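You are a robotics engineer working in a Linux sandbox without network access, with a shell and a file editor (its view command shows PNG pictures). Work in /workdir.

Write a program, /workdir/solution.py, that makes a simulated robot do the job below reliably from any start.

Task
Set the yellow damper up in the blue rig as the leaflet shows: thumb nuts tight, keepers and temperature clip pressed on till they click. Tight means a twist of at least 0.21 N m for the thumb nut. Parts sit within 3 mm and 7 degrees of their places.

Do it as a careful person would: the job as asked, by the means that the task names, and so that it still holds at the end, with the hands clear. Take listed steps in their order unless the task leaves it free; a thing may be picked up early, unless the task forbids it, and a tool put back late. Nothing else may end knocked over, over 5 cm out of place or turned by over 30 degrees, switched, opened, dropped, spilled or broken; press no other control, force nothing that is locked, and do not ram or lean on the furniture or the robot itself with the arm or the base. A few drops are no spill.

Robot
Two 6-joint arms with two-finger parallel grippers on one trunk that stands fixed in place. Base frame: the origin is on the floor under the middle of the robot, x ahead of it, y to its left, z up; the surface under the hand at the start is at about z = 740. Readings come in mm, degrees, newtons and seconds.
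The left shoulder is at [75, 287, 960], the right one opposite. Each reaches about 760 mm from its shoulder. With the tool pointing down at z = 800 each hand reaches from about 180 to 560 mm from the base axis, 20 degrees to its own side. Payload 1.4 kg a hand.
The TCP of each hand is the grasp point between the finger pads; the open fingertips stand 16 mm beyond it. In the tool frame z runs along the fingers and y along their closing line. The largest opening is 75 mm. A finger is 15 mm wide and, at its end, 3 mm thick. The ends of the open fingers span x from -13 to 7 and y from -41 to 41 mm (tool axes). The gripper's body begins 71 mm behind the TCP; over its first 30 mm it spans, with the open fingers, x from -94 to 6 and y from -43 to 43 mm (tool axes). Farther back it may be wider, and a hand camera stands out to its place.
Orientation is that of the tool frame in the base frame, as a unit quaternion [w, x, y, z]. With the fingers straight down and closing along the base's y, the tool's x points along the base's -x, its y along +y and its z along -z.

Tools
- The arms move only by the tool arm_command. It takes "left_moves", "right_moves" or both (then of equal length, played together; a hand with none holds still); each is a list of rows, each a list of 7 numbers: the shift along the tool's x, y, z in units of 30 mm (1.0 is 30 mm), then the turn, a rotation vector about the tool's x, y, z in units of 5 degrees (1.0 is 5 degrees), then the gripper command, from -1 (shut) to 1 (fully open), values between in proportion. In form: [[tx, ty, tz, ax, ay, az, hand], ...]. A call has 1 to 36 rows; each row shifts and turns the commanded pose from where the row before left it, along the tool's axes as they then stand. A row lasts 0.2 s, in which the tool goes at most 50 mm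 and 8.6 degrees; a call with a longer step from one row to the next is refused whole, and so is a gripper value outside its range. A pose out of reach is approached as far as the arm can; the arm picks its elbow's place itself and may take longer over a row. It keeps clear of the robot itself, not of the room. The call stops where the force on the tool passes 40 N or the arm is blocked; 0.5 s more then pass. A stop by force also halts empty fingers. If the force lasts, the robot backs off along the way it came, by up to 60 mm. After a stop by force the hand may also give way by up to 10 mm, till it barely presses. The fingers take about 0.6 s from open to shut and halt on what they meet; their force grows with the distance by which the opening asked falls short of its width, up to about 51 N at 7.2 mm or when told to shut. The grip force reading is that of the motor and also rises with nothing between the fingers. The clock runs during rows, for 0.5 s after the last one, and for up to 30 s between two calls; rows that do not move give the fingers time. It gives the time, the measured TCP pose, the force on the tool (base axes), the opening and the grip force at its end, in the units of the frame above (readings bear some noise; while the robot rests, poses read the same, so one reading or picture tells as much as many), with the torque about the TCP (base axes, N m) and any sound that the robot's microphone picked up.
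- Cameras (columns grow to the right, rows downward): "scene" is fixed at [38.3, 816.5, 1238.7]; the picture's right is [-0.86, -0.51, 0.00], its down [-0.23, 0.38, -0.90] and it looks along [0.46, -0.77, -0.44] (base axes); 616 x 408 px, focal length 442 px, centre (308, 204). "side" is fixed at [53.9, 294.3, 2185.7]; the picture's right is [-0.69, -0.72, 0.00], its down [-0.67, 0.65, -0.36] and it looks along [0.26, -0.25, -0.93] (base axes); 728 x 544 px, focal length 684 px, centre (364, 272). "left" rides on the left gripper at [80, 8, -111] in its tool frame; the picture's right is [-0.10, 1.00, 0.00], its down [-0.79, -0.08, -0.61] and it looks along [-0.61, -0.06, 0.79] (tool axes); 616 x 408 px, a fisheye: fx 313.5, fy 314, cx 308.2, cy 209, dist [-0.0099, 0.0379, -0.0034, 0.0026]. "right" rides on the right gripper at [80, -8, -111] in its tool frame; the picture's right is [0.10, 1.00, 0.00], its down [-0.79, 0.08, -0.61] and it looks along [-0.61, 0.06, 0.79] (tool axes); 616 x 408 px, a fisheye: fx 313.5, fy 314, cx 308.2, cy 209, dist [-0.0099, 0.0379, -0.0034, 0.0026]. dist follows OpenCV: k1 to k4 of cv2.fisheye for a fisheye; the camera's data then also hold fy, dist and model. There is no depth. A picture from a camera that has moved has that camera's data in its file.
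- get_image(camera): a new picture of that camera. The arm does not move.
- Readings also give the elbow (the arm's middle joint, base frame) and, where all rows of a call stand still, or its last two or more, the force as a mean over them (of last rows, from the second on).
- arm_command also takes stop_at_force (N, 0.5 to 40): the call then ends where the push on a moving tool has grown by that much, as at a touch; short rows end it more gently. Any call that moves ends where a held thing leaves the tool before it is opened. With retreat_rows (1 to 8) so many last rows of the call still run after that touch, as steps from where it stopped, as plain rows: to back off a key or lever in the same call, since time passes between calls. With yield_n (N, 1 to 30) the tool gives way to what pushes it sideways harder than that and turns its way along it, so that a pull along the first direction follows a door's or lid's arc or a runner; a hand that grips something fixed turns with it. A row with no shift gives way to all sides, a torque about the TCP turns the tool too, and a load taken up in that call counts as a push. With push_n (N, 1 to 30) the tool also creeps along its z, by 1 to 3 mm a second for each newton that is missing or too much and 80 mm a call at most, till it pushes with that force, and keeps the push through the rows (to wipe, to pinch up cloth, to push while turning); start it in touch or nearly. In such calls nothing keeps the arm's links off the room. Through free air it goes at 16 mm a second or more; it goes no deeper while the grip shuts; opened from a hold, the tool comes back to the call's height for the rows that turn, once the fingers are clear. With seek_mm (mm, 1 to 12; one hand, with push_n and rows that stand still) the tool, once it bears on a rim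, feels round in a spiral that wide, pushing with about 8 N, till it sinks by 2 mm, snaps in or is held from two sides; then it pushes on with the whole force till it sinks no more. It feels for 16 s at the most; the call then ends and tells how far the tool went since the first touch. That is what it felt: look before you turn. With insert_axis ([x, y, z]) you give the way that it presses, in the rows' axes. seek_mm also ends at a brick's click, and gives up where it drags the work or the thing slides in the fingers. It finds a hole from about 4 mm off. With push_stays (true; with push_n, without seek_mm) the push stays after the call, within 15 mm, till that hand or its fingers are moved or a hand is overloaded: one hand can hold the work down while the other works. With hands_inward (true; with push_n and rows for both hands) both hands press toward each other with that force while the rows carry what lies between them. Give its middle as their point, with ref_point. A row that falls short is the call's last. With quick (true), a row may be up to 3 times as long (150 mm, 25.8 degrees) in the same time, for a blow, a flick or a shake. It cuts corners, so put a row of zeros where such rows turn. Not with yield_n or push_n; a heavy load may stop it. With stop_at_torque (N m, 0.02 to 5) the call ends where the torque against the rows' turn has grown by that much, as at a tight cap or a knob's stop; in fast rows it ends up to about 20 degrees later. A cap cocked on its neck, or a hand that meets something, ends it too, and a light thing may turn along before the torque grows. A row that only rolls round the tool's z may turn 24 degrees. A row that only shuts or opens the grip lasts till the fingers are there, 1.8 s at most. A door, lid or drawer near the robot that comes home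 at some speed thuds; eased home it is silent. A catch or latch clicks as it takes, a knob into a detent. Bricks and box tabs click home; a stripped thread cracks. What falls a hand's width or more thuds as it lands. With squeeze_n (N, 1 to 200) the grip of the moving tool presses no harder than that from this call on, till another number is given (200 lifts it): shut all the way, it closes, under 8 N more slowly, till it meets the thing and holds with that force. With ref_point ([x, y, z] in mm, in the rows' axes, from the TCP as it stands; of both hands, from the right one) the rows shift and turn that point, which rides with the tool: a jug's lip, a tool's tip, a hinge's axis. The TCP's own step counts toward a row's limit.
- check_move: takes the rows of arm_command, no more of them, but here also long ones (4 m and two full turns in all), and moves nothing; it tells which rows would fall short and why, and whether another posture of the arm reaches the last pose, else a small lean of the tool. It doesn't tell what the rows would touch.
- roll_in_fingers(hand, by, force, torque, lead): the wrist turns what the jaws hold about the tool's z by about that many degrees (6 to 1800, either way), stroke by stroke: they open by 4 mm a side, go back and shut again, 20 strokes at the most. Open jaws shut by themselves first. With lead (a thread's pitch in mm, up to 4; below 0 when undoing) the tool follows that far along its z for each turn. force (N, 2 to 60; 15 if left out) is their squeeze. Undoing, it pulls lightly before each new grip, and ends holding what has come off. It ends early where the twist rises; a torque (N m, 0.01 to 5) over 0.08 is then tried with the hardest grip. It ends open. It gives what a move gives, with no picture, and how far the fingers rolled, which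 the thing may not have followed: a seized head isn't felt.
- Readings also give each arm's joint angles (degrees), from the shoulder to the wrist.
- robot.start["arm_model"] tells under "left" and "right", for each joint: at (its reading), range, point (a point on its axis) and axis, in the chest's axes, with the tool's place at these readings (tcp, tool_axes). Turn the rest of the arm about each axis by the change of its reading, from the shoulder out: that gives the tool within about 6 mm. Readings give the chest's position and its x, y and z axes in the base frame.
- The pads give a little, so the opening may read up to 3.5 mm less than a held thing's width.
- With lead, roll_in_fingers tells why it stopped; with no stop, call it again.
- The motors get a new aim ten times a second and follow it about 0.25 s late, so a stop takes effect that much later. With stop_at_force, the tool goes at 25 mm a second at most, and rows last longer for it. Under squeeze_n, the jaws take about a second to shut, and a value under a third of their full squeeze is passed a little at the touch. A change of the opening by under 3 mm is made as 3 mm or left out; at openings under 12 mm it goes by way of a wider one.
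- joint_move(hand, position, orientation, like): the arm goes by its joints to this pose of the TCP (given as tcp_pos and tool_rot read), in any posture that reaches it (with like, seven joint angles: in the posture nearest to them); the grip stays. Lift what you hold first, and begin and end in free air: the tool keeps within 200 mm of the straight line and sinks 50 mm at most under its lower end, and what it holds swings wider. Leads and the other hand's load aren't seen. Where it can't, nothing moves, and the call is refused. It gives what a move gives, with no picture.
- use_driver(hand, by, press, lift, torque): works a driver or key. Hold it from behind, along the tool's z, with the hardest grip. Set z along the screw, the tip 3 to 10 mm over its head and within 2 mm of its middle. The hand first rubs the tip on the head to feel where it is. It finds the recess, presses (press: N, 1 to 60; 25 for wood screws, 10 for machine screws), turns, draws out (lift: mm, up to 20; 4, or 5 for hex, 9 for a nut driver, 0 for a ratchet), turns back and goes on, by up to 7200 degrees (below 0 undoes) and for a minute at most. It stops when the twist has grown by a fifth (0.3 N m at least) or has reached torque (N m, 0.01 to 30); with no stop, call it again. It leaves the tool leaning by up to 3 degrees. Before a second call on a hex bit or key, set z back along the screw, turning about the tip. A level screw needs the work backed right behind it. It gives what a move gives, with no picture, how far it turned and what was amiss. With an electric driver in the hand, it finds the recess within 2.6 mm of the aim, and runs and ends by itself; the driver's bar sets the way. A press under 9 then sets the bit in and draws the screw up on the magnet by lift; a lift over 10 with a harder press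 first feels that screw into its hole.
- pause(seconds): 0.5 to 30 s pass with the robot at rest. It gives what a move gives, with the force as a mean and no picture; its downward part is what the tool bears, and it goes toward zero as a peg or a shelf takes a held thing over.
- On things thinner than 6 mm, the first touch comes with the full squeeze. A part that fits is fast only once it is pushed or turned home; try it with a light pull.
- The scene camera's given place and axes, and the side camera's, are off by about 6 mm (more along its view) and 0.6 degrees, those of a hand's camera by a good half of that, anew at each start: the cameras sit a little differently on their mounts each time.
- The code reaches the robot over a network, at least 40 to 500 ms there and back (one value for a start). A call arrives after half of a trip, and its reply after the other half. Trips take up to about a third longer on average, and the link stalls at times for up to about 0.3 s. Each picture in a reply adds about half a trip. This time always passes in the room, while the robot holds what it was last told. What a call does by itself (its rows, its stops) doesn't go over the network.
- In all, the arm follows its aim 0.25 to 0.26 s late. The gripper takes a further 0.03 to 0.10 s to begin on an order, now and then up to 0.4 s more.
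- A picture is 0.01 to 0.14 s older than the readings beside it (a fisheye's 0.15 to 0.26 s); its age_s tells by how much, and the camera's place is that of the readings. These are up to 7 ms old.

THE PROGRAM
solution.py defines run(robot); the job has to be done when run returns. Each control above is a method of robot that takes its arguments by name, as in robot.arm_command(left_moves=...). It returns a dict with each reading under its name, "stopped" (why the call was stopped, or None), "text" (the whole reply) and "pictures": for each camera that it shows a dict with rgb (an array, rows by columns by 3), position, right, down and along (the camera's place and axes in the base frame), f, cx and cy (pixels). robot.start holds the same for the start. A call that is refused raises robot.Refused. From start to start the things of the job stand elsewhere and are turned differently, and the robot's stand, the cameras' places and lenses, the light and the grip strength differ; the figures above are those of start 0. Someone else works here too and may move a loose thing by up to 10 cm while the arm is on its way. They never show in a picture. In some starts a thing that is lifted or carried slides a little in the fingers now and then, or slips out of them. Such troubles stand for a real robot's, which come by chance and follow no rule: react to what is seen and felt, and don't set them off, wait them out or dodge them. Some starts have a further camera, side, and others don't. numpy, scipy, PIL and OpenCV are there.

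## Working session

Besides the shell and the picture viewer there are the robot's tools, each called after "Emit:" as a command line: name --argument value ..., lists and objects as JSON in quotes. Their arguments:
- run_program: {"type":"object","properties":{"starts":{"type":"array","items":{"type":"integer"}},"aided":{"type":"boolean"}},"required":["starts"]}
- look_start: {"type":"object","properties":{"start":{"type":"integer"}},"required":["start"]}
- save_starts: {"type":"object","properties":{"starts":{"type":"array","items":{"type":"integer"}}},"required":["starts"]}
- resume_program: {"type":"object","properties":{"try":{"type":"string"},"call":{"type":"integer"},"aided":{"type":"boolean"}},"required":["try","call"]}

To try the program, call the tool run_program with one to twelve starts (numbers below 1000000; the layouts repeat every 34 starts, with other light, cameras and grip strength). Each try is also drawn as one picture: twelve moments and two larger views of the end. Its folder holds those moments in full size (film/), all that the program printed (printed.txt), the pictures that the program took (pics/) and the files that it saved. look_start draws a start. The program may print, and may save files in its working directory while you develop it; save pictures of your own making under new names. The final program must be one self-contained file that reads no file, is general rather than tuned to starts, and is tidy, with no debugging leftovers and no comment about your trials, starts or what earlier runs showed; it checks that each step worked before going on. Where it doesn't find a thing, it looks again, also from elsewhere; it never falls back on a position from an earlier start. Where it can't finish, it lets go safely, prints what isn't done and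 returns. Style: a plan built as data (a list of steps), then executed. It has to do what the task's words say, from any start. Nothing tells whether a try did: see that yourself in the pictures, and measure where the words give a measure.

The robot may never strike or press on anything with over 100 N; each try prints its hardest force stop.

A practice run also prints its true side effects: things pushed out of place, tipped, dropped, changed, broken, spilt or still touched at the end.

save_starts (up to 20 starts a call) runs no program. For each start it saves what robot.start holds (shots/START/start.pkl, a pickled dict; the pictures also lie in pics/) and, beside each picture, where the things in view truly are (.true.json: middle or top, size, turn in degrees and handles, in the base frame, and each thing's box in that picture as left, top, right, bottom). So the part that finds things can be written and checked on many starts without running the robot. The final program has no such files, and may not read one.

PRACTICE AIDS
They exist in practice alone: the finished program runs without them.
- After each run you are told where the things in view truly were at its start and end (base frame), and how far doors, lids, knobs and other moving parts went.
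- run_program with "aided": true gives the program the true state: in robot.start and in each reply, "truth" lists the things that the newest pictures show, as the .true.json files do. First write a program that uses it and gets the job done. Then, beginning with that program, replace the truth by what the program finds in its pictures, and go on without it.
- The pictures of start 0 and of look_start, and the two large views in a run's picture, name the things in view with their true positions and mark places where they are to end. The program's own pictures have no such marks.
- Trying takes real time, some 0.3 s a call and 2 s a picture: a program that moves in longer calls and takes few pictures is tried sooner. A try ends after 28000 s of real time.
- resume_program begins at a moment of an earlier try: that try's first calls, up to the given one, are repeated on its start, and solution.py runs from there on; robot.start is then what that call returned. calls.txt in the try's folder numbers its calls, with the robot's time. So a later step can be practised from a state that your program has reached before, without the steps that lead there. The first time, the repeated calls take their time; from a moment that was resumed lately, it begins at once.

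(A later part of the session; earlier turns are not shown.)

```bash
cd /workdir && cat src/d_parts.py src/i_plan.py
```

```text
# ---------------------------------------------------------------- the parts (z = 0 at the bottom)

def ring(radius, bore, height, bevel, foot=0.6):
    shape = Shape(1.2).cylinder((0, 0), radius, (foot, height - 0.1), "foot sides")
    return shape.circle((0, 0, height), radius - bevel).circle((0, 0, height), bore)


def block(xs, ys, height, holes, pin_top):
    """A block with dowel holes and an upright pin at the origin."""
    shape = Shape(1.5).box(xs, ys, (0.2, height), "top foot sides")
    for hole in holes:
        shape.circle((*hole, height), 4.2)
    return shape.cylinder((0, 0), 4.9, (height, pin_top - 0.2), "sides").circle((0, 0, pin_top), 3.8)


def bush_shape():
    return ring(14.2, 5.1, 27.2, 0.35, 20).cylinder((0, 0), 10.35, (2, 20), "foot sides").circle((0, 0, 0), 5.1)


def nut_shape():
    return ring(14.8, 5.5, 15.6, 0.4, 6).cylinder((0, 0), 10, (0, 6), "foot sides").circle((0, 0, 0), 5.5)


def keeper_shape():
    shape = Shape(1.0).cylinder((0, 0), 7.8, (0.5, 13), "foot sides").cylinder((0, 0), 5.9, (13, 14.7), "top")
    return shape.circle((0, 0, 0), 3.2)


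def damper_shape():
    shape = Shape(1.5)
    for y in (-125, 125):
        shape.cylinder((0, y), 16.8, (8.6, 27.2), "top foot sides").circle((0, y, 28), 11.8)
    shape.spacing = 2.5
    shape.cylinder((0, 18), 18, (-16.7, 104.9), "top foot sides", 1).cylinder((0, 18), 5.3, (-108, -16.7), "sides", 1)
    return shape.circle((0, 54.6, 18), 18, 1).circle((0, 75.7, 18), 18, 1)


def sensor_shape():
    shape = Shape(1.2)
    for y in (-100, 100):
        shape.cylinder((0, y), 7.3, (5, 11.3), "top").circle((0, y, 11.3), 3.9)
    shape.spacing = 2.0
    shape.box((-8, 8), (-23, 85), (1.7, 14.2), "top foot sides").rectangle((-4.7, 4.7), (-0.2, 60.2), 15.9)
    return shape.cylinder((0, 8), 2.5, (-93, -23), "", 1)


def clip_shape():
    shape = Shape(1.5).box((-22.7, 22.7), (-9.6, 9.6), (26.2, 30.5), "top foot sides")
    for xs in ((-22.7, -19), (19, 22.7)):
        shape.box(xs, (-9.6, 9.6), (0.5, 26.2), "foot sides")
    shape.box((-11.8, 11.8), (-9.6, 9.6), (31, 46), "sides").rectangle((-11.6, 11.6), (-8.2, 8.2), 47.5)
    return shape.circle((-5, 0, 48.3), 1.9).circle((5, 0, 48.3), 1.9)


def stand_shape():
    shape = Shape(2.0).box((-25, 25), (-55, 55), (0.5, 7.5), "top")
    for y in (-30, 30):
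        shape.cylinder((0, y), 7.5, (7.5, 19), "").cylinder((0, y), 3.5, (19, 26), "")
    return shape


def leaflet_shape():
    """The leaflet, which leans back from its foot at x = 0."""
    shape, lean = Shape(4.0), 0.554
    for z in range(0, 280, 20):
        shape.box((lean * z, lean * z + 40), (-210, 210), (z, z + 20), "")
    return shape.path([(100 * lean, -210, 100), (0, -210, 2), (0, 210, 2), (100 * lean, 210, 100)])


def holds(points, axes, width, cost=0.0, spot=FINGER_END):
    """Ways to pinch a part: where a spot of the fingers meets it, and along which axis. Later points cost more."""
    return [(np.array(point, float), axis, width, cost + 0.25 * rank, np.array(spot, float))
            for rank, point in enumerate(points) for axis in axes]


def round_holds(ys, z, rises, width, cost=0.0, most=24):
    """Ways to pinch a round bar that lies along y at a height z, also with the hand rolled about it."""
    return [hold for roll in range(-most, most + 1, 8) for hold in holds(
        [(0, y, z) + rise * turn(Y, roll) @ Z for y in ys for rise in rises],
        [turn(Y, roll) @ axis for axis in ACROSS], width, cost + min(abs(roll) / 8, 3))]


def up(x, y, heights):
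    return [(x, y, z) for z in heights]


def lying(shape, rotation):
    """The pose in which a shape, so turned, touches the table about the origin."""
    points = skin_of(shape, 1.0) @ rotation.T
    return frame(-np.r_[points[:, :2].mean(0), points[:, 2].min()], rotation)


ACROSS, LENGTHWISE = (X, -X), (Y, -Y)
ALL_ROUND = [turn(Z, yaw) @ X for yaw in range(0, 360, 15)]
UPRIGHT = frame()
ROUND = 24


@dataclass(eq=False)
class Kind:
    name: str
    shape: Shape
    colours: tuple             # its colours, as the pictures are sorted into them
    level: float               # the height at which its outline is sought
    symmetry: int = 1          # how many times it repeats in a turn about its z
    holds: list = field(default_factory=list)
    rests: tuple = (UPRIGHT,)  # the poses in which it can lie on the table
    lookalikes: tuple = ()     # the moves about its middle after which its outline is about the same
    plainly: float = 0.35      # the share of its edges that pictures confirm at the least
    weight: float = 0.0        # N, where it matters
    eyes: tuple = ((0, 0, 0),)  # where it goes on pins, if they are far apart
    topples: tuple = ()        # the turns (axis, degrees) after which it can come to rest when it falls
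    rescues: list = field(default_factory=list)  # further holds by which to pick it up then

    def tumbles(self):
        return tuple(lying(self.shape, turn(*topple)) for topple in self.topples)

    def period(self, rest):
        """After how many degrees about the upright it lies the same again."""
        return 360 / self.symmetry if abs(rest[2, 2]) > 0.98 else 360


LEAFLET = Kind("leaflet", leaflet_shape(), ("grey", "teal", "blue"), 2,
               lookalikes=[flat(0, y, 0) for y in (-50, -25, 25, 50)])
STAND = Kind("washer stand", stand_shape(), ("grey",), 2, 2)
LOAD_CELL = Kind("load cell", block((-18, 18), (-18, 80), 20, [(0, 41), (0, 67)], 71), ("grey", "purple"), 18, 1,
                 holds([(0, y, 14) for y in (32, 42, 22)], ACROSS, 36) + holds(up(0, 0, (36, 46)), ALL_ROUND, 9.6, 2),
                 lookalikes=[flat(0, 0, 0, 180)], weight=2.3, topples=((Y, 90), (Y, -90), (X, -146)))
CROSSHEAD = Kind("crosshead", block((-28, 28), (-42, 17), 20, [(-17, -28), (17, -28)], 71), ("red",), 9, 1,
                 holds([(0, y, 14) for y in (-12, -4)], ACROSS, 56) + holds([(0, -12.5, 14)], LENGTHWISE, 59)
                 + holds(up(0, 0, (36, 46)), ALL_ROUND, 9.6, 1),
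                 lookalikes=[flat(0, 0, 0, yaw) for yaw in (90, 180, 270)], weight=1.9,
                 topples=((Y, 90), (Y, -90), (X, 90), (X, -90), (X, 126)))
SPACER = Kind("spacer", ring(14.65, 5.1, 12, 0.6), ("teal",), 8, ROUND, holds(up(0, 0, (9.5, 11, 12.5, 14)), [X], 29),
              topples=((X, 90),), rescues=holds(up(0, 0, (6,)), [X], 29))
DAMPER = Kind("damper", damper_shape(), ("yellow", "green", "grey"), 18, 1,
              round_holds((25, 35, 45, 55), 18, (-3, 1), 36), weight=6.3, eyes=((0, 125, 0), (0, -125, 0)),
              topples=((Y, 30), (Y, -30), (Y, 90), (Y, -90)), rescues=round_holds((30, 50), 18, (0, 4), 36, 1, 128))
BUSH = Kind("bush", bush_shape(), ("red",), 18, ROUND, holds(up(0, 0, (24, 26, 28, 30)), [X], 29),
            topples=((X, 180), (X, 78)), rescues=holds(up(0, 0, (6, 2)), [X], 21))
WASHER = Kind("washer", ring(15.7, 5.6, 3.1, 0), ("grey",), 2, ROUND, holds(up(0, 0, (3, 4.5, 6)), [X], 32), plainly=0.17,
              rescues=[hold for corner in FINGER_CORNERS for hold in holds(up(0, 0, (1.6, 2.3)), [X], 32, 3, corner)])
NUT = Kind("thumb nut", nut_shape(), ("yellow",), 8, ROUND, holds(up(0, 0, (10, 11.5, 13, 14.5)), [X], 30), plainly=0.3,
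           topples=((X, 180), (X, 90), (X, 51)), rescues=holds(up(0, 0, (5, 3.5)), [X], 30))
SENSOR = Kind("sensor", sensor_shape(), ("purple", "grey"), 8, 1,
              holds([(0, y, z) for y in (20, 5, 35, 50) for z in (10, 13)], ACROSS, 16)
              + round_holds((-42, -52), 8, (2.5, 4.5), 5, 10), eyes=((0, 100, 0), (0, -100, 0)),
              topples=((Y, 90), (Y, -90), (Y, 180)), rescues=round_holds((-34,), 8, (3, 5), 5, 10, 176))
KEEPER = Kind("keeper", keeper_shape(), ("grey",), 8, ROUND, holds(up(0, 0, (9.5, 11, 12.5, 14)), [X], 16),
              topples=((X, 180), (X, 90)), rescues=holds([(0, y, z) for z in (2, 12.5) for y in (-4.5, 4.5)], [X], 16))
CLIP = Kind("temperature clip", clip_shape(), ("green",), 8, 2,
            holds([(0, y, z) for z in (41, 44) for y in (0, 4)], ACROSS, 24) + holds(up(0, 0, (38, 41)), [Y], 20, 5)
            + holds([(0, y, 24) for y in (2, 4.5)], ACROSS, 45.4, 1) + holds([(0, y, 36.6) for y in (2, 4.5)], (Z, -Z), 21.5, 2),
            (frame((0, 25, 9.8), turn(X, 90)), UPRIGHT), topples=((Y, 90), (X, 180)),
            rescues=holds([(x, 0, 22) for x in (-20, 20)], [Y], 19.2))
SADDLE = Kind("saddle", block((-46, 46), (-13, 13), 11.7, [(-34, 0), (34, 0)], 45), ("grey",), 8, 2,
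              holds(up(0, 0, (9.5, 11, 12.5)), [Y], 26) + holds(up(0, 0, (25, 30)), ALL_ROUND[:12], 9.6, 1),
              topples=((X, 90), (Y, 141)), rescues=holds([(x, 0, 5) for x in (0, -20, 20)], [Y], 26))
WEIGHT = Kind("weight", ring(24.8, 5.4, 13.2, 0), ("grey",), 8, ROUND, holds(up(0, 0, (9.5, 11, 12.5, 14)), [X], 50),
              weight=1.7, topples=((X, 90),), rescues=holds(up(0, 0, (6,)), [X], 50))


@dataclass(eq=False)
class Thing:
    kind: Kind
    pose: np.ndarray
    handled: bool = False

    @property
    def body(self):
        return self.kind.shape, self.pose

    @property
    def eyes(self):
        return apply(self.pose, self.kind.eyes)

    @property
    def middle(self):
        return apply(self.pose, self.kind.shape.middle)

    @property
    def tumbled(self):
        """Whether it lies otherwise than in one of its rests."""
        return all(abs(self.pose[2, 2] - rest[2, 2]) > 0.3 or norm(np.abs(self.pose[2, :3]) - np.abs(rest[2, :3])) > 0.2
                   for rest in self.kind.rests)

    @property
    def spin(self):
        """The degrees about the upright that move its ends by 1 mm; 0 if no turn changes it."""
        return 60 / self.kind.shape.reach * (self.kind.period(self.pose) > 360 / ROUND)

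    def distance(self, points):
        return self.kind.shape.distance(apply(inverse(self.pose), points))

    def overlaps(self, other):
        return other.distance(apply(self.pose, self.kind.shape.points)).min() < -2 or self.apart(other.pose) < 12

    def apart(self, pose):
        """How far its middle is from where it would be at that pose."""
        return norm(self.middle - apply(pose, self.kind.shape.middle))


# ---------------------------------------------------------------- planning grasps and routes

GAP = 5.0  # between an open finger and its part
FIELD = np.array([[-420, 420], [-760, 760]])
REGRASP_COST, TIPPING_COST = 12.0, 60.0


class Terrain:
    """How high things stand over each square millimetre of the table."""

    def __init__(self, bodies):
        self.heights = np.zeros(np.ptp(FIELD, axis=1), np.float32)
        for shape, pose in bodies:
            points = apply(pose, skin_of(shape, 2.5 if shape in (LEAFLET.shape, PEDESTAL) else 0.9))
            np.maximum.at(self.heights, self.index(points), points[:, 2])
        self.grown = {}

    def index(self, points):
        return tuple(np.clip(points[..., axis] - low + 0.5, 0, high - low - 1).astype(np.int32)
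                     for axis, (low, high) in enumerate(FIELD))

    def within(self, radius):
        """The greatest height within a radius of each cell."""
        if radius not in self.grown:
            span = np.arange(-int(radius), int(radius) + 1)
            disc = np.hypot(span, span[:, None]) <= radius if radius < 15 else np.ones((len(span),) * 2)
            self.grown[radius] = cv2.dilate(self.heights, disc.astype(np.uint8))
        return self.grown[radius]

    def headroom(self, points, radius):
        """How far sets of points (..., n, 3) are above everything within a radius."""
        return (points[..., 2] - self.within(radius)[self.index(points)]).min(-1)

    def free_spots(self, room, count):
        """Places spread over the near part of the table that have that much room about them."""
        spots = cells([(-240, 60), (-440, 441)], 0.0, 20).reshape(-1, 3)
        rooms = cv2.distanceTransform((self.heights < 1).astype(np.uint8), cv2.DIST_L2, 5)[self.index(spots)]
        merits, chosen = np.where(rooms > room, np.minimum(rooms, room + 30) - np.abs(spots[:, 1]) / 8, -np.inf), []
        while len(chosen) < count and np.isfinite(merits.max()):
            chosen.append(spots[merits.argmax()])
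            merits[norm(spots - chosen[-1]) < 75] = -np.inf
        return chosen


def arm_room(hand, joints, terrain):
    """How far the wrist and forearm stay from everything on the table."""
    elbow, cuff, wrist = np.moveaxis(apply(hand.base, skeleton(hand.side, joints + hand.offsets)[1][..., 2:5, :]), -2, 0)
    spine = np.stack([wrist, cuff, 0.7 * cuff + 0.3 * elbow, 0.4 * cuff + 0.6 * elbow], -2)
    return terrain.headroom(spine, 50) - 50


def finger_points(widths, gap=GAP):
    """Points (..., n, 3) that bound the fingers between shut on these widths and open."""
    half = np.asarray(widths)[..., None, None] / 2 * Y
    finger = np.concatenate([INNER_FACE + half, OUTER_FACE + half + gap * Y], -2)
    return np.concatenate([finger, finger * (1, -1, 1)], -2)


def carried(poses, points):
    return points @ np.swapaxes(poses[..., :3, :3], -1, -2) + poses[..., None, :3, 3]


class Grasps:
    def __init__(self, kind, poses, widths, costs):
        copies = np.array([flat(0, 0, 0, yaw) for yaw in np.arange(0, 360, 360 / kind.symmetry)])
        self.poses = copies[:, None] @ np.array(poses)  # of the tool in the part's frame: (copies, grasps, 4, 4)
        self.widths, self.costs = np.array(widths), np.array(costs)


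@functools.cache
def grasps_of(kind, rescue):
    poses, widths, costs = [], [], []
    for (point, axis, width, cost, spot), swing in itertools.product(kind.holds + kind.rescues * rescue, range(0, 360, 5)):
        along = turn(axis, swing) @ np.cross(axis, np.cross(axis, Y if abs(axis[2]) > 0.9 else Z))
        along /= norm(along)
        pose = frame(point, np.c_[np.cross(axis, along), axis, along]) @ frame(-spot)
        if rescue or min(rest[2, :3] @ along for rest in kind.rests) < -0.35:
            hand = np.vstack([finger_points(width + 2 * GAP, 0), HOUSING])
            if kind.shape.distance(apply(pose, hand)).min() > 3:
                poses.append(pose), widths.append(width), costs.append(cost)
    return Grasps(kind, poses, widths, costs)


def grasp_costs(hand, grasps, pose, terrain, lift=15, push=0):
    """What each grasp costs on a part at a pose: infinite where the hand can't get there and lift it.
    push: the newtons with which the part has to be pressed down."""
    tools = pose @ grasps.poses
    costs = np.full(tools.shape[:2], np.inf)
    chosen = np.nonzero((tools[..., 2, 2] < -0.36) & (np.abs(tools[..., 2, 1]) < 0.62))
    tools = tools[chosen]
    joints = hand.joints_for(tools)
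    room = np.minimum(slack(joints), slack(hand.joints_for(tools + (frame(lift * Z) - frame()))) + 3)
    room = np.minimum(room, trunk_gap(forward(hand.side, joints)) / 2 - 1)
    keep = room > 3
    keep[keep] = (terrain.headroom(carried(tools[keep], HOUSING), 6) > 3) & (arm_room(hand, joints[keep], terrain) > 5)
    tools, joints, room, chosen = tools[keep], joints[keep], room[keep], tuple(index[keep] for index in chosen)
    fingers = carried(tools.astype(np.float32), finger_points(grasps.widths[chosen[1]]).astype(np.float32))
    pitch = np.degrees(np.arcsin(tools[:, 2, 0]))
    cost = 40 / (room - 1) + ((pitch + 12) / 25) ** 2 + (joints[:, 5] / 100) ** 2 + np.maximum(12.5 - joints[:, 2] / 4, 0) ** 2
    cost += 30 * np.maximum(np.abs(tools[:, 2, 1]) - 0.42, 0)
    origins = np.linalg.inv(grasps.poses[chosen])[:, :3, 3]
    cost += 2 * (push * np.abs(leads_to_press(hand.side, joints + hand.offsets, origins)).max(-1) / MOST_LEAD) ** 3
    housings = carried(tools, HOUSING)
    cost += 20 * (terrain.headroom(housings, 11) < 3) + 3 * (terrain.headroom(housings, 18) < 8)
    for radius, penalty in ((0, np.inf), (1.5, 6), (3, 3), (5, 1.5), (8, 0.5)):
        cost += np.where(terrain.headroom(fingers, radius) > 1.2, 0, penalty)
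    costs[chosen] = cost
    return costs


def strokes(costs):
    """For the costs (..., copies, grasps) on a nut: the cost and the degrees of the best clockwise stroke from each."""
    worst = np.maximum.accumulate([np.roll(costs, count, -2) for count in range(9)])[1:]
    totals = np.moveaxis(worst, 0, -1) + 24 / np.arange(1, 9)
    return totals.min(-1) - 3, (totals.argmin(-1) + 1) * 360 / ROUND


@dataclass
class Transfer:
    hand: Hand
    grasp: np.ndarray   # the tool's pose in the part's frame
    width: float
    target: np.ndarray  # the part's pose when it is let go
    final: bool
    stroke: float       # how far the hand can turn it there
    cost: float


def resting_places(thing, rests, terrain, spots):
    """Poses in which a thing can be set down on the table in one of these rests, at these spots or at free ones."""
    skin = skin_of(thing.kind.shape, 4.0)
    spots = [spot * (1, 1, 0) for spot in spots] + terrain.free_spots(min(thing.kind.shape.reach, 25) + 10, 9 - len(rests) * thing.tumbled)
    for spot, rest in itertools.product(spots, rests):
        for yaw in np.arange(0, thing.kind.period(rest), 15 if len(rests) < 3 else 30):
            pose = flat(*spot, yaw) @ rest
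            points = apply(pose, skin)
            if terrain.within(8)[terrain.index(points)].max() < 1 and points[:, 0].min() > TOP[0, 0] + 15:
                yield pose


def tippings(thing):
    """A tumbled thing turned part of the way up, just over the table: let go so, it falls the rest of the way."""
    axis = np.cross(thing.pose[:3, 2], Z)
    axis = axis / norm(axis) if norm(axis) > 0.3 else thing.pose[:3, 1]
    return [shifted(lying(thing.kind.shape, turn(axis, degrees) @ thing.pose[:3, :3]), 3 * Z)
            for degrees in (90, 78, 66, 54) if degrees < tilt_of(thing.pose) + 10]


def detours(thing):
    """The ways to set a thing down on its way, each as: its poses on the table, the cost of the best plan so far
    above which they are worth trying, and the cost of going on from there where that can't be planned ahead."""
    yield thing.kind.rests, REGRASP_COST + 6, np.inf
    if thing.tumbled:
        yield tippings(thing), TIPPING_COST, TIPPING_COST
        yield [lying(thing.kind.shape, thing.pose[:3, :3])], 4 * TIPPING_COST, np.inf


def goal_costs(hand, grasps, step, terrain):
    """What each grasp costs where the step ends, and how far it can turn the part there."""
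    costs = grasp_costs(hand, grasps, shifted(step.goal, step.drop * Z), terrain,
                        step.entry - step.seat[2] - step.drop + 8, 30 * (step.finish == "click"))
    return strokes(costs) if step.finish == "screw" else (costs, np.zeros_like(costs))


def spins(thing):
    """The poses that are all the same for a thing, but offer different grasps."""
    return [thing.pose @ flat(0, 0, 0, yaw) for yaw in ((0, 5, 10) if thing.spin == 0 else (0,))]


def plan_transfer(hands, thing, step, terrain, shunned=(), aside=False, rescue=False):
    """The first move of the cheapest way to bring a thing to its goal, by way of the table if need be.
    shunned: (hand, tool pose) of grasps that have failed. aside: it has to go to a free place first.
    rescue: it may be held in any way at all."""
    grasps = grasps_of(thing.kind, rescue or thing.tumbled)

    def costs_at(pose):
        return np.array([grasp_costs(hand, grasps, pose, terrain) for hand in hands])

    thing.pose = min(spins(thing), key=lambda pose: (costs_at(pose) + grasps.costs).min())
    start = costs_at(thing.pose)
    for hand, tool in shunned:
        alike = np.einsum("sgij,ij->sg", (thing.pose @ grasps.poses)[..., :3, :3], tool[:3, :3]) > 2.9
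        start[hands.index(hand)] += 4 * alike
    last_costs, stroke_angles = np.swapaxes([goal_costs(hand, grasps, step, terrain) for hand in hands], 0, 1)
    targets, ends, onward = [step.goal], last_costs.min(1)[None], np.zeros(1)
    spots = [] if aside else [thing.middle if thing.tumbled else thing.pose[:3, 3]]
    for rests, bearable, afterwards in () if step.carries(thing) else detours(thing):
        if aside or (ends + onward[:, None, None] + start.min(1) + grasps.costs).min() > bearable:
            places = list(resting_places(thing, rests, terrain, spots))
            targets, ends = targets + places, np.array([*ends, *(costs_at(place).min(1) for place in places)])
            onward = np.r_[onward, [afterwards + tilt_of(place) for place in places]]
            steady = np.isinf(onward)
            for _ in range(3):
                by_grasp = (ends + onward[:, None, None]).min(0) + grasps.costs
                onward[steady] = REGRASP_COST + (ends[steady] + by_grasp).min((1, 2), initial=np.inf)
    onward[0] = np.inf if aside else 0
    totals = ends + onward[:, None, None] + start.min(1) + grasps.costs
    target, hand, grasp = np.unravel_index(totals.argmin(), totals.shape)
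    if not np.isfinite(totals.min()):
        return None
    copies = [costs[hand, :, grasp].argmin() for costs in (start, costs_at(targets[target]) if target else last_costs)]
    first, last = grasps.poses[copies, grasp]
    return Transfer(hands[hand], first, grasps.widths[grasp], targets[target] @ last @ inverse(first), target == 0,
                    stroke_angles[hand, copies[1], grasp], totals.min())


def pick_cost(hands, thing, terrain, rescue=False):
    """What the easiest grasp on a thing costs."""
    grasps = grasps_of(thing.kind, rescue or thing.tumbled)
    return min((grasp_costs(hand, grasps, pose, terrain) + grasps.costs).min() for hand in hands for pose in spins(thing))


def approach(thing, transfer):
    """The line along which a hand backs off from a grasp, and how far it has to go to clear the thing."""
    tool = thing.pose @ transfer.grasp
    line = (Z - tool[:3, 2]) / norm(Z - tool[:3, 2])
    fingers = apply(tool, finger_points(transfer.width + 2 * GAP, 0))
    return line, max([14] + [far + 2 for far in range(12, 70, 2) if thing.distance(fingers + far * line).min() < 6])


def route(hand, end, points, terrain):
    """Joint angles that take the hand from where it is to a pose, lifting points (tool frame) over everything."""
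    blend = np.r_[np.zeros(4), np.linspace(0, 1, 25), np.ones(4)]
    start, goal = hand.joints_for(hand.pose), hand.joints_for(end)
    poses = hand.pose_at(start + blend[:, None] * (goal - start))
    ramps = np.clip(np.minimum(np.arange(len(blend)), np.arange(len(blend))[::-1]) / 4, 0, 1)
    for _ in range(3):
        poses[:, 0, 3] += ramps * np.maximum(14 - trunk_gap(forward(hand.side, hand.joints_for(poses))), 0)
    rooms = np.minimum(terrain.headroom(carried(poses, points), 22), arm_room(hand, hand.joints_for(poses), terrain))
    lifts = np.maximum(18 - rooms, 0)
    poses[:, 2, 3] += ramps * np.max(lifts - 400 * np.abs(blend - blend[:, None]), 1)
    path = np.clip(hand.joints_for(hand.within_reach(poses)), LOWEST + 3, HIGHEST - 3)
    return paced(hand.side, [hand.joints, *path[1:-1], goal])


def viewpoints(hand, point, terrain, distance=170.0):
    """Tool poses from which the hand's camera has a point in the clear part of its picture."""
    sight = hand.mount[:3, :3] @ turn(X, 17) @ Z
    tools = np.array([frame(point, pointing(heading(hand.side, apply(inverse(hand.base), point)) + yaw, pitch))
                      for yaw in range(-105, 106, 15) for pitch in range(-30, 51, 10)])
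    tools = tools @ frame(-hand.mount[:3, 3] - distance * sight)
    joints = hand.joints_for(tools)
    clear = terrain.headroom(carried(tools, np.vstack([finger_points(FULL_OPENING, 0), HOUSING])), 22) > 12
    clear &= (arm_room(hand, joints, terrain) > 15) & (joints[:, 2] > BENT + 6)
    eyes = (tools @ hand.mount)[:, :3, 3]
    lines = point + np.linspace(0.25, 1, 40)[:, None] * (eyes[:, None] - point)
    return tools[clear & (terrain.headroom(lines, 3) > 0) & (slack(joints) > 5) & (trunk_gap(forward(hand.side, joints)) > 12)]
```

```bash
cd /workdir && cat src/a_geom.py src/b_arm.py src/c_shape.py src/d_models.py src/j_steps.py src/m_run.py
```

```text
import contextlib
import copy
import functools
import itertools
from dataclasses import dataclass, field

import cv2
import numpy as np
from scipy import ndimage
from scipy.optimize import least_squares
from scipy.spatial.transform import Rotation

# ---------------------------------------------------------------- geometry (mm, degrees)

X, Y, Z = np.eye(3)


def turn(axis, degrees):
    """Rotation matrix about a unit axis."""
    return cv2.Rodrigues(np.radians(degrees) * np.asarray(axis, float))[0]


def frame(position=(0, 0, 0), rotation=None):
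    """A 4 x 4 pose."""
    pose = np.eye(4)
    pose[:3, 3] = position
    if rotation is not None:
        pose[:3, :3] = rotation
    return pose


def flat(x, y, z, yaw=0.0):
    """An upright pose."""
    return frame((x, y, z), turn(Z, yaw))


def inverse(pose):
    return frame(-pose[:3, :3].T @ pose[:3, 3], pose[:3, :3].T)


def apply(pose, points):
    return np.asarray(points, float) @ pose[:3, :3].T + pose[:3, 3]


def shifted(pose, shift):
    return frame(pose[:3, 3] + shift, pose[:3, :3])


def nudged(pose, step, about=None):
    """The pose moved by step = (shift, rotation vector), turning about a point."""
    about = pose[:3, 3] if about is None else about
    rotation = turn(step[3:], 1.0)
    return frame(rotation @ (pose[:3, 3] - about) + about + step[:3], rotation @ pose[:3, :3])


def rotation_vector(rotation):
    return np.degrees(Rotation.from_matrix(rotation).as_rotvec())


def difference(pose, origin):
    """The step that nudges origin onto pose."""
    return np.r_[pose[:3, 3] - origin[:3, 3], rotation_vector(pose[:3, :3] @ origin[:3, :3].T)]


def yaw_of(pose):
    return np.degrees(np.arctan2(pose[1, 0] - pose[0, 1], pose[0, 0] + pose[1, 1]))


def tilt_of(pose):
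    return np.degrees(np.arccos(np.clip(pose[2, 2], -1, 1)))


def wrap(degrees, period=360.0):
    return (degrees + period / 2) % period - period / 2


def norm(vector):
    return np.linalg.norm(vector, axis=-1)


# ---------------------------------------------------------------- arm kinematics

SIDES = {"left": 1.0, "right": -1.0}
LOWEST = np.array([-148.0, -88.0, 13.8, -88.0, 2.0, -118.0])
HIGHEST = np.array([173.0, 118.0, 175.0, 88.0, 178.0, 118.0])
BENT = 32.0  # the elbow angle below which the arm is hard to steer
UPPER_ARM, FOREARM, FOREARM_BEND, WRIST_LINK = 264.0, np.hypot(245, 60), np.arctan2(60, 245), 74.0
WRIST_IN_TOOL = np.array([-44.0, 0.0, -166.3])


def dot(first, second):
    return (first * second).sum(-1, keepdims=True)


def shoulder(side):
    return np.array([60.0, 300.0 * side, 960.0])


def skeleton(side, joints):
    """For joint angles (..., 6): the tool's poses, a point on each joint's axis, and those axes."""
    q1, q2, q3, q4, q5, q6 = np.moveaxis(np.radians(joints)[..., None], -2, 0)
    out = X * np.cos(q1) - side * Y * np.sin(q1)
    across = np.cross(Z, out)

    def raised(angle):
        return out * np.sin(angle) + Z * np.cos(angle)

    base = shoulder(side) + 20 * out
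    elbow = base + UPPER_ARM * raised(q2)
    cuff = elbow + FOREARM * raised(q2 + q3 - FOREARM_BEND)
    link, back = raised(q2 + q3 + q4), raised(q2 + q3 + q4 + np.pi / 2)
    wrist = cuff + WRIST_LINK * link
    z = link * np.sin(q5) - side * across * np.cos(q5)
    x = back * np.cos(q6) - side * np.cross(z, back) * np.sin(q6)
    poses = np.zeros(x.shape[:-1] + (4, 4))
    poses[..., :3, :] = np.stack([x, np.cross(z, x), z, wrist - WRIST_IN_TOOL[0] * x - WRIST_IN_TOOL[2] * z], -1)
    poses[..., 3, 3] = 1
    return (poses, np.stack([base - 20 * out, base, elbow, cuff, wrist, wrist], -2),
            np.stack([0 * out - side * Z, across, across, across, -side * back, -side * z], -2))


def forward(side, joints):
    return skeleton(side, joints)[0]


def backward(side, poses):
    """Joint angles for tool poses (..., 4, 4). Out of reach, the elbow comes out overstretched."""
    x, z = poses[..., :3, 0], poses[..., :3, 2]
    reach = poses[..., :3, 3] + WRIST_IN_TOOL[0] * x + WRIST_IN_TOOL[2] * z - shoulder(side)
    radius = norm(reach[..., :2])[..., None]
    out = reach * (1, 1, 0) / radius
    pitch = np.arctan2(dot(z, out), z[..., 2:]) % (2 * np.pi)
    q5 = np.arccos(np.clip(-side * dot(z, np.cross(Z, out)), -1, 1))
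    far, high = radius - 20 - WRIST_LINK * np.sin(pitch), reach[..., 2:] - WRIST_LINK * np.cos(pitch)
    cosine = (far ** 2 + high ** 2 - UPPER_ARM ** 2 - FOREARM ** 2) / (2 * UPPER_ARM * FOREARM)
    bend = np.arccos(np.clip(cosine, -1, 1)) - np.maximum(cosine - 1, 0)
    q2 = np.arctan2(far, high) - np.arctan2(FOREARM * np.sin(bend), UPPER_ARM + FOREARM * np.cos(bend))
    q3 = bend + FOREARM_BEND
    back = out * np.cos(pitch) - Z * np.sin(pitch)
    q6 = -side * np.arctan2(dot(np.cross(back, x), z), dot(back, x))
    q1 = -side * np.arctan2(out[..., 1:2], out[..., :1])
    return np.degrees(np.concatenate([q1, q2, q3, pitch - q2 - q3, q5, q6], -1))


def slack(joints):
    """Degrees to the nearest joint limit, or to where the upper arm leans on the chest."""
    room = np.minimum(joints - LOWEST, HIGHEST - joints)
    room[..., 1] = np.minimum(room[..., 1], joints[..., 1] + 22)
    room[..., 2] = np.minimum((joints[..., 2] - 18) / 2, HIGHEST[2] - joints[..., 2])
    return room.min(-1)


def trunk_gap(poses):
    """How far tool poses in the base frame are from where the arm refuses to go."""
    balls = np.array([(73, 0, -127, 13), (-22, 0, -35, 42), (-30, 0, -84, 58)])
    centres = poses[..., ::2, :3] @ balls[:, :3].T + poses[..., ::2, 3:] - ((172,), (871,))
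    return (np.linalg.norm(np.maximum(centres, 0), axis=-2) - balls[:, 3]).min(-1)


def jacobian(side, joints, point):
    """How a point of the tool shifts (mm) and turns (degrees) for a degree of each joint."""
    pose, points, axes = skeleton(side, joints)
    return np.c_[np.radians(np.cross(axes, apply(pose, point) - points)), axes].T


def gravity_torques(side, joints):
    """About what each joint bears of the arm's own weight (N m)."""
    poses, points, axes = skeleton(side, joints)
    centres = [(points[..., j, :] + points[..., j + 1, :]) / 2 for j in (1, 2, 3)]
    centres += [points[..., 4, :] + along * poses[..., :3, 2] for along in (20, 80)]
    torques = np.zeros(np.shape(joints))
    for last, (mass, centre) in enumerate(zip((1.4, 1.0, 0.45, 0.4, 0.7), centres), 2):
        moments = np.cross(centre[..., None, :] - points, -9.81e-3 * mass * Z)
        torques[..., :last] += dot(moments, axes)[..., :last, 0]
    return torques


def pointing(yaw=0.0, pitch=0.0):
    """Tool rotation: fingers down, then swung by pitch toward the heading yaw."""
    return turn(Z, yaw) @ turn(Y, -pitch) @ np.diag([-1.0, 1.0, -1.0])


def heading(side, position):
    """The direction from the shoulder to a place."""
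    offset = np.asarray(position)[:2] - shoulder(side)[:2]
    return np.degrees(np.arctan2(offset[1], offset[0]))


# ---------------------------------------------------------------- shapes

class Shape:
    """Boxes and cylinders, with the edges of them that show in a picture."""

    def __init__(self, spacing=2.0):
        self.spacing = spacing
        self.boxes, self.cylinders, self.outlines = [], [], []
        self.points, self.tangents = np.zeros((0, 3)), np.zeros((0, 3))

    def _add(self, points, tangents):
        self.points = np.vstack([self.points, points])
        self.tangents = np.vstack([self.tangents, np.broadcast_to(tangents, points.shape)])
        return self

    def _along(self, length):
        count = max(2, int(length / self.spacing))
        return (np.arange(count) + 0.5) / count

    def line(self, start, end):
        start, span = np.array(start, float), np.subtract(end, start)
        return self._add(start + self._along(norm(span))[:, None] * span, span / norm(span))

    def path(self, corners):
        for start, end in zip(corners, corners[1:]):
            self.line(start, end)
        return self

    def rectangle(self, xs, ys, z):
        return self.path([(xs[i], ys[j], z) for i, j in ((0, 0), (1, 0), (1, 1), (0, 1), (0, 0))])

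    def circle(self, centre, radius, axis=2):
        angles = 2 * np.pi * self._along(max(2 * np.pi * radius, 12 * self.spacing))[:, None]
        u, v = np.eye(3)[(axis + 1) % 3], np.eye(3)[(axis + 2) % 3]
        return self._add(centre + radius * (u * np.cos(angles) + v * np.sin(angles)),
                         v * np.cos(angles) - u * np.sin(angles))

    def box(self, xs, ys, zs, edges="top sides"):
        self.boxes.append(np.array([xs, ys, zs], float).T)
        if "top" in edges:
            self.rectangle(xs, ys, zs[1])
        if "foot" in edges:
            self.rectangle(xs, ys, zs[0])
        if "sides" in edges:
            for x, y in itertools.product(xs, ys):
                self.line((x, y, zs[0]), (x, y, zs[1]))
        return self

    def cylinder(self, centre, radius, span, edges="top sides", axis=2):
        """centre: the two coordinates across the axis; span: the two ends along it."""
        foot, top = (np.insert(np.array(centre, float), axis, end) for end in span)
        self.cylinders.append((foot, radius, span[1] - span[0], axis))
        if "top" in edges:
            self.circle(top, radius, axis)
        if "foot" in edges:
            self.circle(foot, radius, axis)
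        if "sides" in edges:
            self.outlines.append((foot + self._along(span[1] - span[0])[:, None] * (top - foot),
                                  radius, np.eye(3)[axis]))
        return self

    @property
    def reach(self):
        """How far the shape goes from its origin."""
        return norm(self.points).max()

    @property
    def middle(self):
        return self.points.mean(0)

    def edges(self, eye):
        """Points and tangents of all edges, with the cylinders' outlines as seen from eye."""
        points, tangents = [self.points], [self.tangents]
        for spine, radius, axis in self.outlines:
            toward = eye - spine[0]
            toward = toward - (toward @ axis) * axis
            distance = norm(toward)
            if distance > 1.5 * radius:
                cosine = radius / distance
                across = np.cross(axis, toward) * np.sqrt(1 - cosine ** 2)
                for side in (1, -1):
                    points.append(spine + (toward * cosine + side * across) * cosine)
                    tangents.append(np.broadcast_to(axis, spine.shape))
        return np.vstack(points), np.vstack(tangents)

    def hides(self, eye, points, grow=-0.25):
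        """Which of the points lie behind the solids, grown by a margin, as seen from eye."""
        rays = points - eye
        rays = np.where(np.abs(rays) < 1e-9, 1e-9, rays)
        hidden = np.zeros(len(points), bool)
        for low, high in self.boxes:
            first, second = (low - grow - eye) / rays, (high + grow - eye) / rays
            enter, leave = np.minimum(first, second).max(1), np.maximum(first, second).min(1)
            hidden |= (enter < leave) & (enter < 1) & (leave > 0)
        for foot, radius, length, axis in self.cylinders:
            across = [(axis + 1) % 3, (axis + 2) % 3]
            start, step = (eye - foot)[across], rays[:, across]
            a, b = (step * step).sum(1), step @ start
            root = np.sqrt(np.maximum(b * b - a * (start @ start - (radius + grow) ** 2), 0))
            first = (foot[axis] - grow - eye[axis]) / rays[:, axis]
            second = (foot[axis] + length + grow - eye[axis]) / rays[:, axis]
            enter = np.maximum(np.minimum(first, second), (-b - root) / a)
            leave = np.minimum(np.maximum(first, second), (-b + root) / a)
            hidden |= (enter < leave) & (enter < 1) & (leave > 0)
        return hidden

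    def skin(self, spacing):
        """Points all over the solids' surfaces."""
        def steps(low, high):
            return np.linspace(low, high, int(np.ceil((high - low) / spacing)) + 1)

        faces = []
        for box, axis in itertools.product(self.boxes, range(3)):
            lines = [box[:, axis] if other == axis else steps(*box[:, other]) for other in range(3)]
            faces.append(np.stack(np.meshgrid(*lines), -1).reshape(-1, 3))
        for foot, radius, length, axis in self.cylinders:
            rims = [(radius, along) for along in steps(0, length)]
            rims += itertools.product(steps(0, radius)[:-1], (0, length))
            for size, along in rims:
                angles = steps(0, 2 * np.pi * size) / max(size, 1e-9)
                faces.append(foot + np.insert(size * np.c_[np.cos(angles), np.sin(angles)], axis, along, 1))
        return np.vstack(faces)

    def distance(self, points):
        """How far each point is from the solids (negative inside)."""
        nearest = np.full(points.shape[:-1], np.inf)
        gaps = [np.maximum(low - points, points - high) for low, high in self.boxes]
        for foot, radius, length, axis in self.cylinders:
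            offset = points - foot
            gaps.append(np.stack([norm(np.delete(offset, axis, -1)) - radius,
                                  np.abs(offset[..., axis] - length / 2) - length / 2], -1))
        for gap in gaps:
            nearest = np.minimum(nearest, norm(np.maximum(gap, 0)) + np.minimum(gap.max(-1), 0))
        return nearest


@functools.cache
def skin_of(shape, spacing):
    return shape.skin(spacing).astype(np.float32)


# ---------------------------------------------------------------- the rig and the hand

TABLE = 740.0
PLATE = np.array([[-88.0, 58.0], [-243.0, 247.4]])
PLATE_TOP = 14.0
FULL_OPENING = 75.0
FINGER_END = np.array([-1.0, 0.0, 9.5])  # the middle of the fingers' ends
FINGER_CORNERS = ((-7, 0, 17), (5, 0, 17))


def rig_shape():
    """The rig; x = 0 is the damper's axis and z = 0 the table."""
    rig = Shape(2.5).box(*PLATE, (2, 12), "top foot")
    rig.box(PLATE[0] + (2, -2), PLATE[1] + (2, -2), (0, PLATE_TOP), "")
    rig.box((-22.2, 22.2), (126.2, 230.4), (12, 18.4), "top")
    rig.box((-31.4, 31.4), (-150.2, -81.7), (12, 18.3), "top")
    rig.box((-75.3, -31), (-118.1, -97.7), (12, 18.3), "")
    rig.path([(-33, -118.1, 18.4), (-75.3, -118.1, 18.4), (-75.3, -97.7, 18.4), (-33, -97.7, 18.4)])
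    rig.box((-28, 28), (-243, -163), (12, 61.5), "")
    rig.rectangle((-40.1, -27.6), (156.8, 217.3), 14.3).rectangle((-15.3, 15.3), (-233.1, -172.5), 62.4)
    rig.spacing = 1.2
    for x, y in itertools.product((-75.9, 46.3), (-230.9, 235.2)):
        rig.circle((x, y, 16.6), 4.1)
    for dowel in ((0, 214), (0, 188), (17, -131), (-17, -131)):
        rig.cylinder(dowel, 3.9, (20, 41.6))
    for post in ((34, 27), (-34, 27)):
        rig.cylinder(post, 3.8, (18, 100.6), "top").cylinder(post, 8.1, (12, 18), "top")
    for stud in ((-66, 92), (-66, -108)):
        rig.cylinder(stud, 6.9, (12, 33), "top").cylinder(stud, 2.9, (33, 50.3))
    return rig


def finger_outlines():
    """The open fingers' outlines as their camera sees them, in the tool frame."""
    fingers = Shape(1.5)
    for side in (-1, 1):
        for outline in ([(-7.2, 0.5, 14), (-14.7, 0.5, 7), (-42.2, 0.5, -35)],
                        [(6, 3.7, 11), (7.6, 6.8, -13.5), (7.4, 20.2, -45)]):
            fingers.path([(x, side * (FULL_OPENING / 2 + y), z) for x, y, z in outline])
    fingers.spacing = 0.25
    for side in (-1, 1):
        fingers.line((4, side * 38.0, 18.7), (4, side * 40.0, 18.7))
    return fingers


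def finger_pieces(opening):
    """Corners of the convex pieces of the fingers and of their rack, in the tool frame."""
    levels = [(17, -8, 6, 3.5), (-13.5, -28, 8, 7), (-62, -60, 10, 27)]  # z, back, front, thickness
    pieces = [np.array([(x, side * (opening / 2 + y), z) for z, back, front, thickness in pair
                        for x in (back, front) for y in (0, thickness)])
              for pair in zip(levels, levels[1:]) for side in (-1, 1)]
    return pieces + [np.array(list(itertools.product((-60, 10), (y, y + 25), (-56, -100))), float)
                     for y in np.arange(-62.5, 60, 25)]


def finger_skin():
    """Points on the inner and outer faces of the finger on the +y side, as if the grip were shut."""
    inner, outer = [], []
    for z in (17, 12, 7, 1, -5, -11, -18, -25, -32, -40, -48, -56, -64):
        back, front, thickness = (np.interp(-z, (-17, 13.5, 62), ends) for ends in ((-8, -44, -96), (6, 8, 10), (3.3, 8, 27)))
        for x in np.linspace(back, front, int((front - back) / (5 if z > -5 else 8)) + 2):
            inner += [(x, 0, z)] * (z > -20)
            outer.append((x, thickness, z))
    return np.array(inner), np.array(outer)


RIG = rig_shape()
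INNER_FACE, OUTER_FACE = finger_skin()
PEDESTAL = Shape().box((150, 165), (-700, 700), (TABLE, 865), "top")  # the robot's, in the base frame
GRIPPER_BODY = Shape().box((-96, 10), (-45, 45), (-110, -56), "").box((-60, 10), (-62, 62), (-100, -60), "")
CAMERA_BODY = Shape().box((-13, 13), (-21, 21), (-24, 8), "")
HOUSING = np.vstack([GRIPPER_BODY.skin(16), apply(frame((80, 0, -111), turn(Y, -38)), CAMERA_BODY.skin(14)),
                     np.linspace((10, 0, -125), (80, 0, -120), 6),
                     Shape().cylinder((-44, 0), 36, (-200, -110), "").skin(24)])


# ---------------------------------------------------------------- the plan

@dataclass(frozen=True, eq=False)
class Step:
    label: str
    kind: Kind
    seat: tuple        # where the part's origin ends on the rig
    entry: float       # the origin's height at which the part meets its pins
    bases: tuple = ()  # the parts that carry it, if the rig itself doesn't
    drop: float = 0.0  # how far over its seat it may be let go
    finish: str = "rest"  # or "click", or "screw"
    play: float = 3.0  # how far off its pins' middles it may lie
    stride: float = 2.0  # how far apart the places are at which its pins are felt for

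    @property
    def goal(self):
        return flat(*self.seat)

    def carries(self, thing, depth=-1):
        """Whether a thing is on this step's pins, by that depth at the least."""
        if thing.kind is not self.kind or tilt_of(thing.pose) > 12:
            return False
        off = thing.eyes - apply(self.goal, self.kind.eyes)
        return norm(off[:, :2]).max() < 8 and -4 < off[:, 2].min() and off[:, 2].max() < self.entry - self.seat[2] - depth


PINS = ((LOAD_CELL, (0, 147)), (CROSSHEAD, (0, -103)))
STUDS = (("left", (-66, 92)), ("right", (-66, -108)))
STEPS = [
    Step("load cell on its pad", LOAD_CELL, (0, 147, 20), 42, stride=1.3),
    Step("crosshead on the carriage", CROSSHEAD, (0, -103, 20), 42, stride=1.3),
    *(Step(f"spacer on the {base.name} pin", SPACER, (*pin, 40), 91, (base,), 2) for base, pin in PINS),
    Step("damper on both pins", DAMPER, (0, 22, 44), 83, (LOAD_CELL, CROSSHEAD), play=6.5),
    *(Step(f"bush in the eye on the {base.name} pin", BUSH, (*pin, 52.8), 91, (base,), 6) for base, pin in PINS),
    *(Step(f"washer on the {base.name} pin", WASHER, (*pin, 80), 91, (base,), 3) for base, pin in PINS),
    *(Step(f"thumb nut tight on the {base.name} pin", NUT, (*pin, 83), 91, (base,), 0, "screw") for base, pin in PINS),
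    Step("sensor on its studs", SENSOR, (-66, -8, 30), 45.5, stride=1.3),
    *(Step(f"keeper on the {name} stud", KEEPER, (*stud, 42), 50.5, (), 0, "click", stride=1.2) for name, stud in STUDS),
    Step("temperature clip on the green band", CLIP, (0, 87, 54), 72, (DAMPER,), 0, "click", stride=1.3),
    Step("saddle on its posts", SADDLE, (0, 27, 80), 101.5, stride=1.3),
    Step("first weight on the saddle", WEIGHT, (0, 27, 92), 125, (SADDLE,)),
    Step("second weight on the saddle", WEIGHT, (0, 27, 106), 125, (SADDLE,)),
]
TO_FIND = [LEAFLET, DAMPER, STAND, SENSOR, SADDLE, LOAD_CELL, CROSSHEAD, WEIGHT, WEIGHT, CLIP,
           NUT, NUT, SPACER, SPACER, BUSH, BUSH, KEEPER, KEEPER, WASHER, WASHER]


def step_for(kind):
    return next(step for step in STEPS if step.kind is kind)


def run(robot):
    fitter, to_do = Fitter(robot), list(STEPS)
    try:
        fitter.survey()
        while to_do and fitter.carry_out(to_do[0]):
            print("done:", to_do.pop(0).label)
    except (Setback, robot.Refused) as trouble:
        print("gave up:", trouble)
    fitter.stand_down((to_do or STEPS)[0])
    for step in to_do:
        print("NOT done:", step.label)
```

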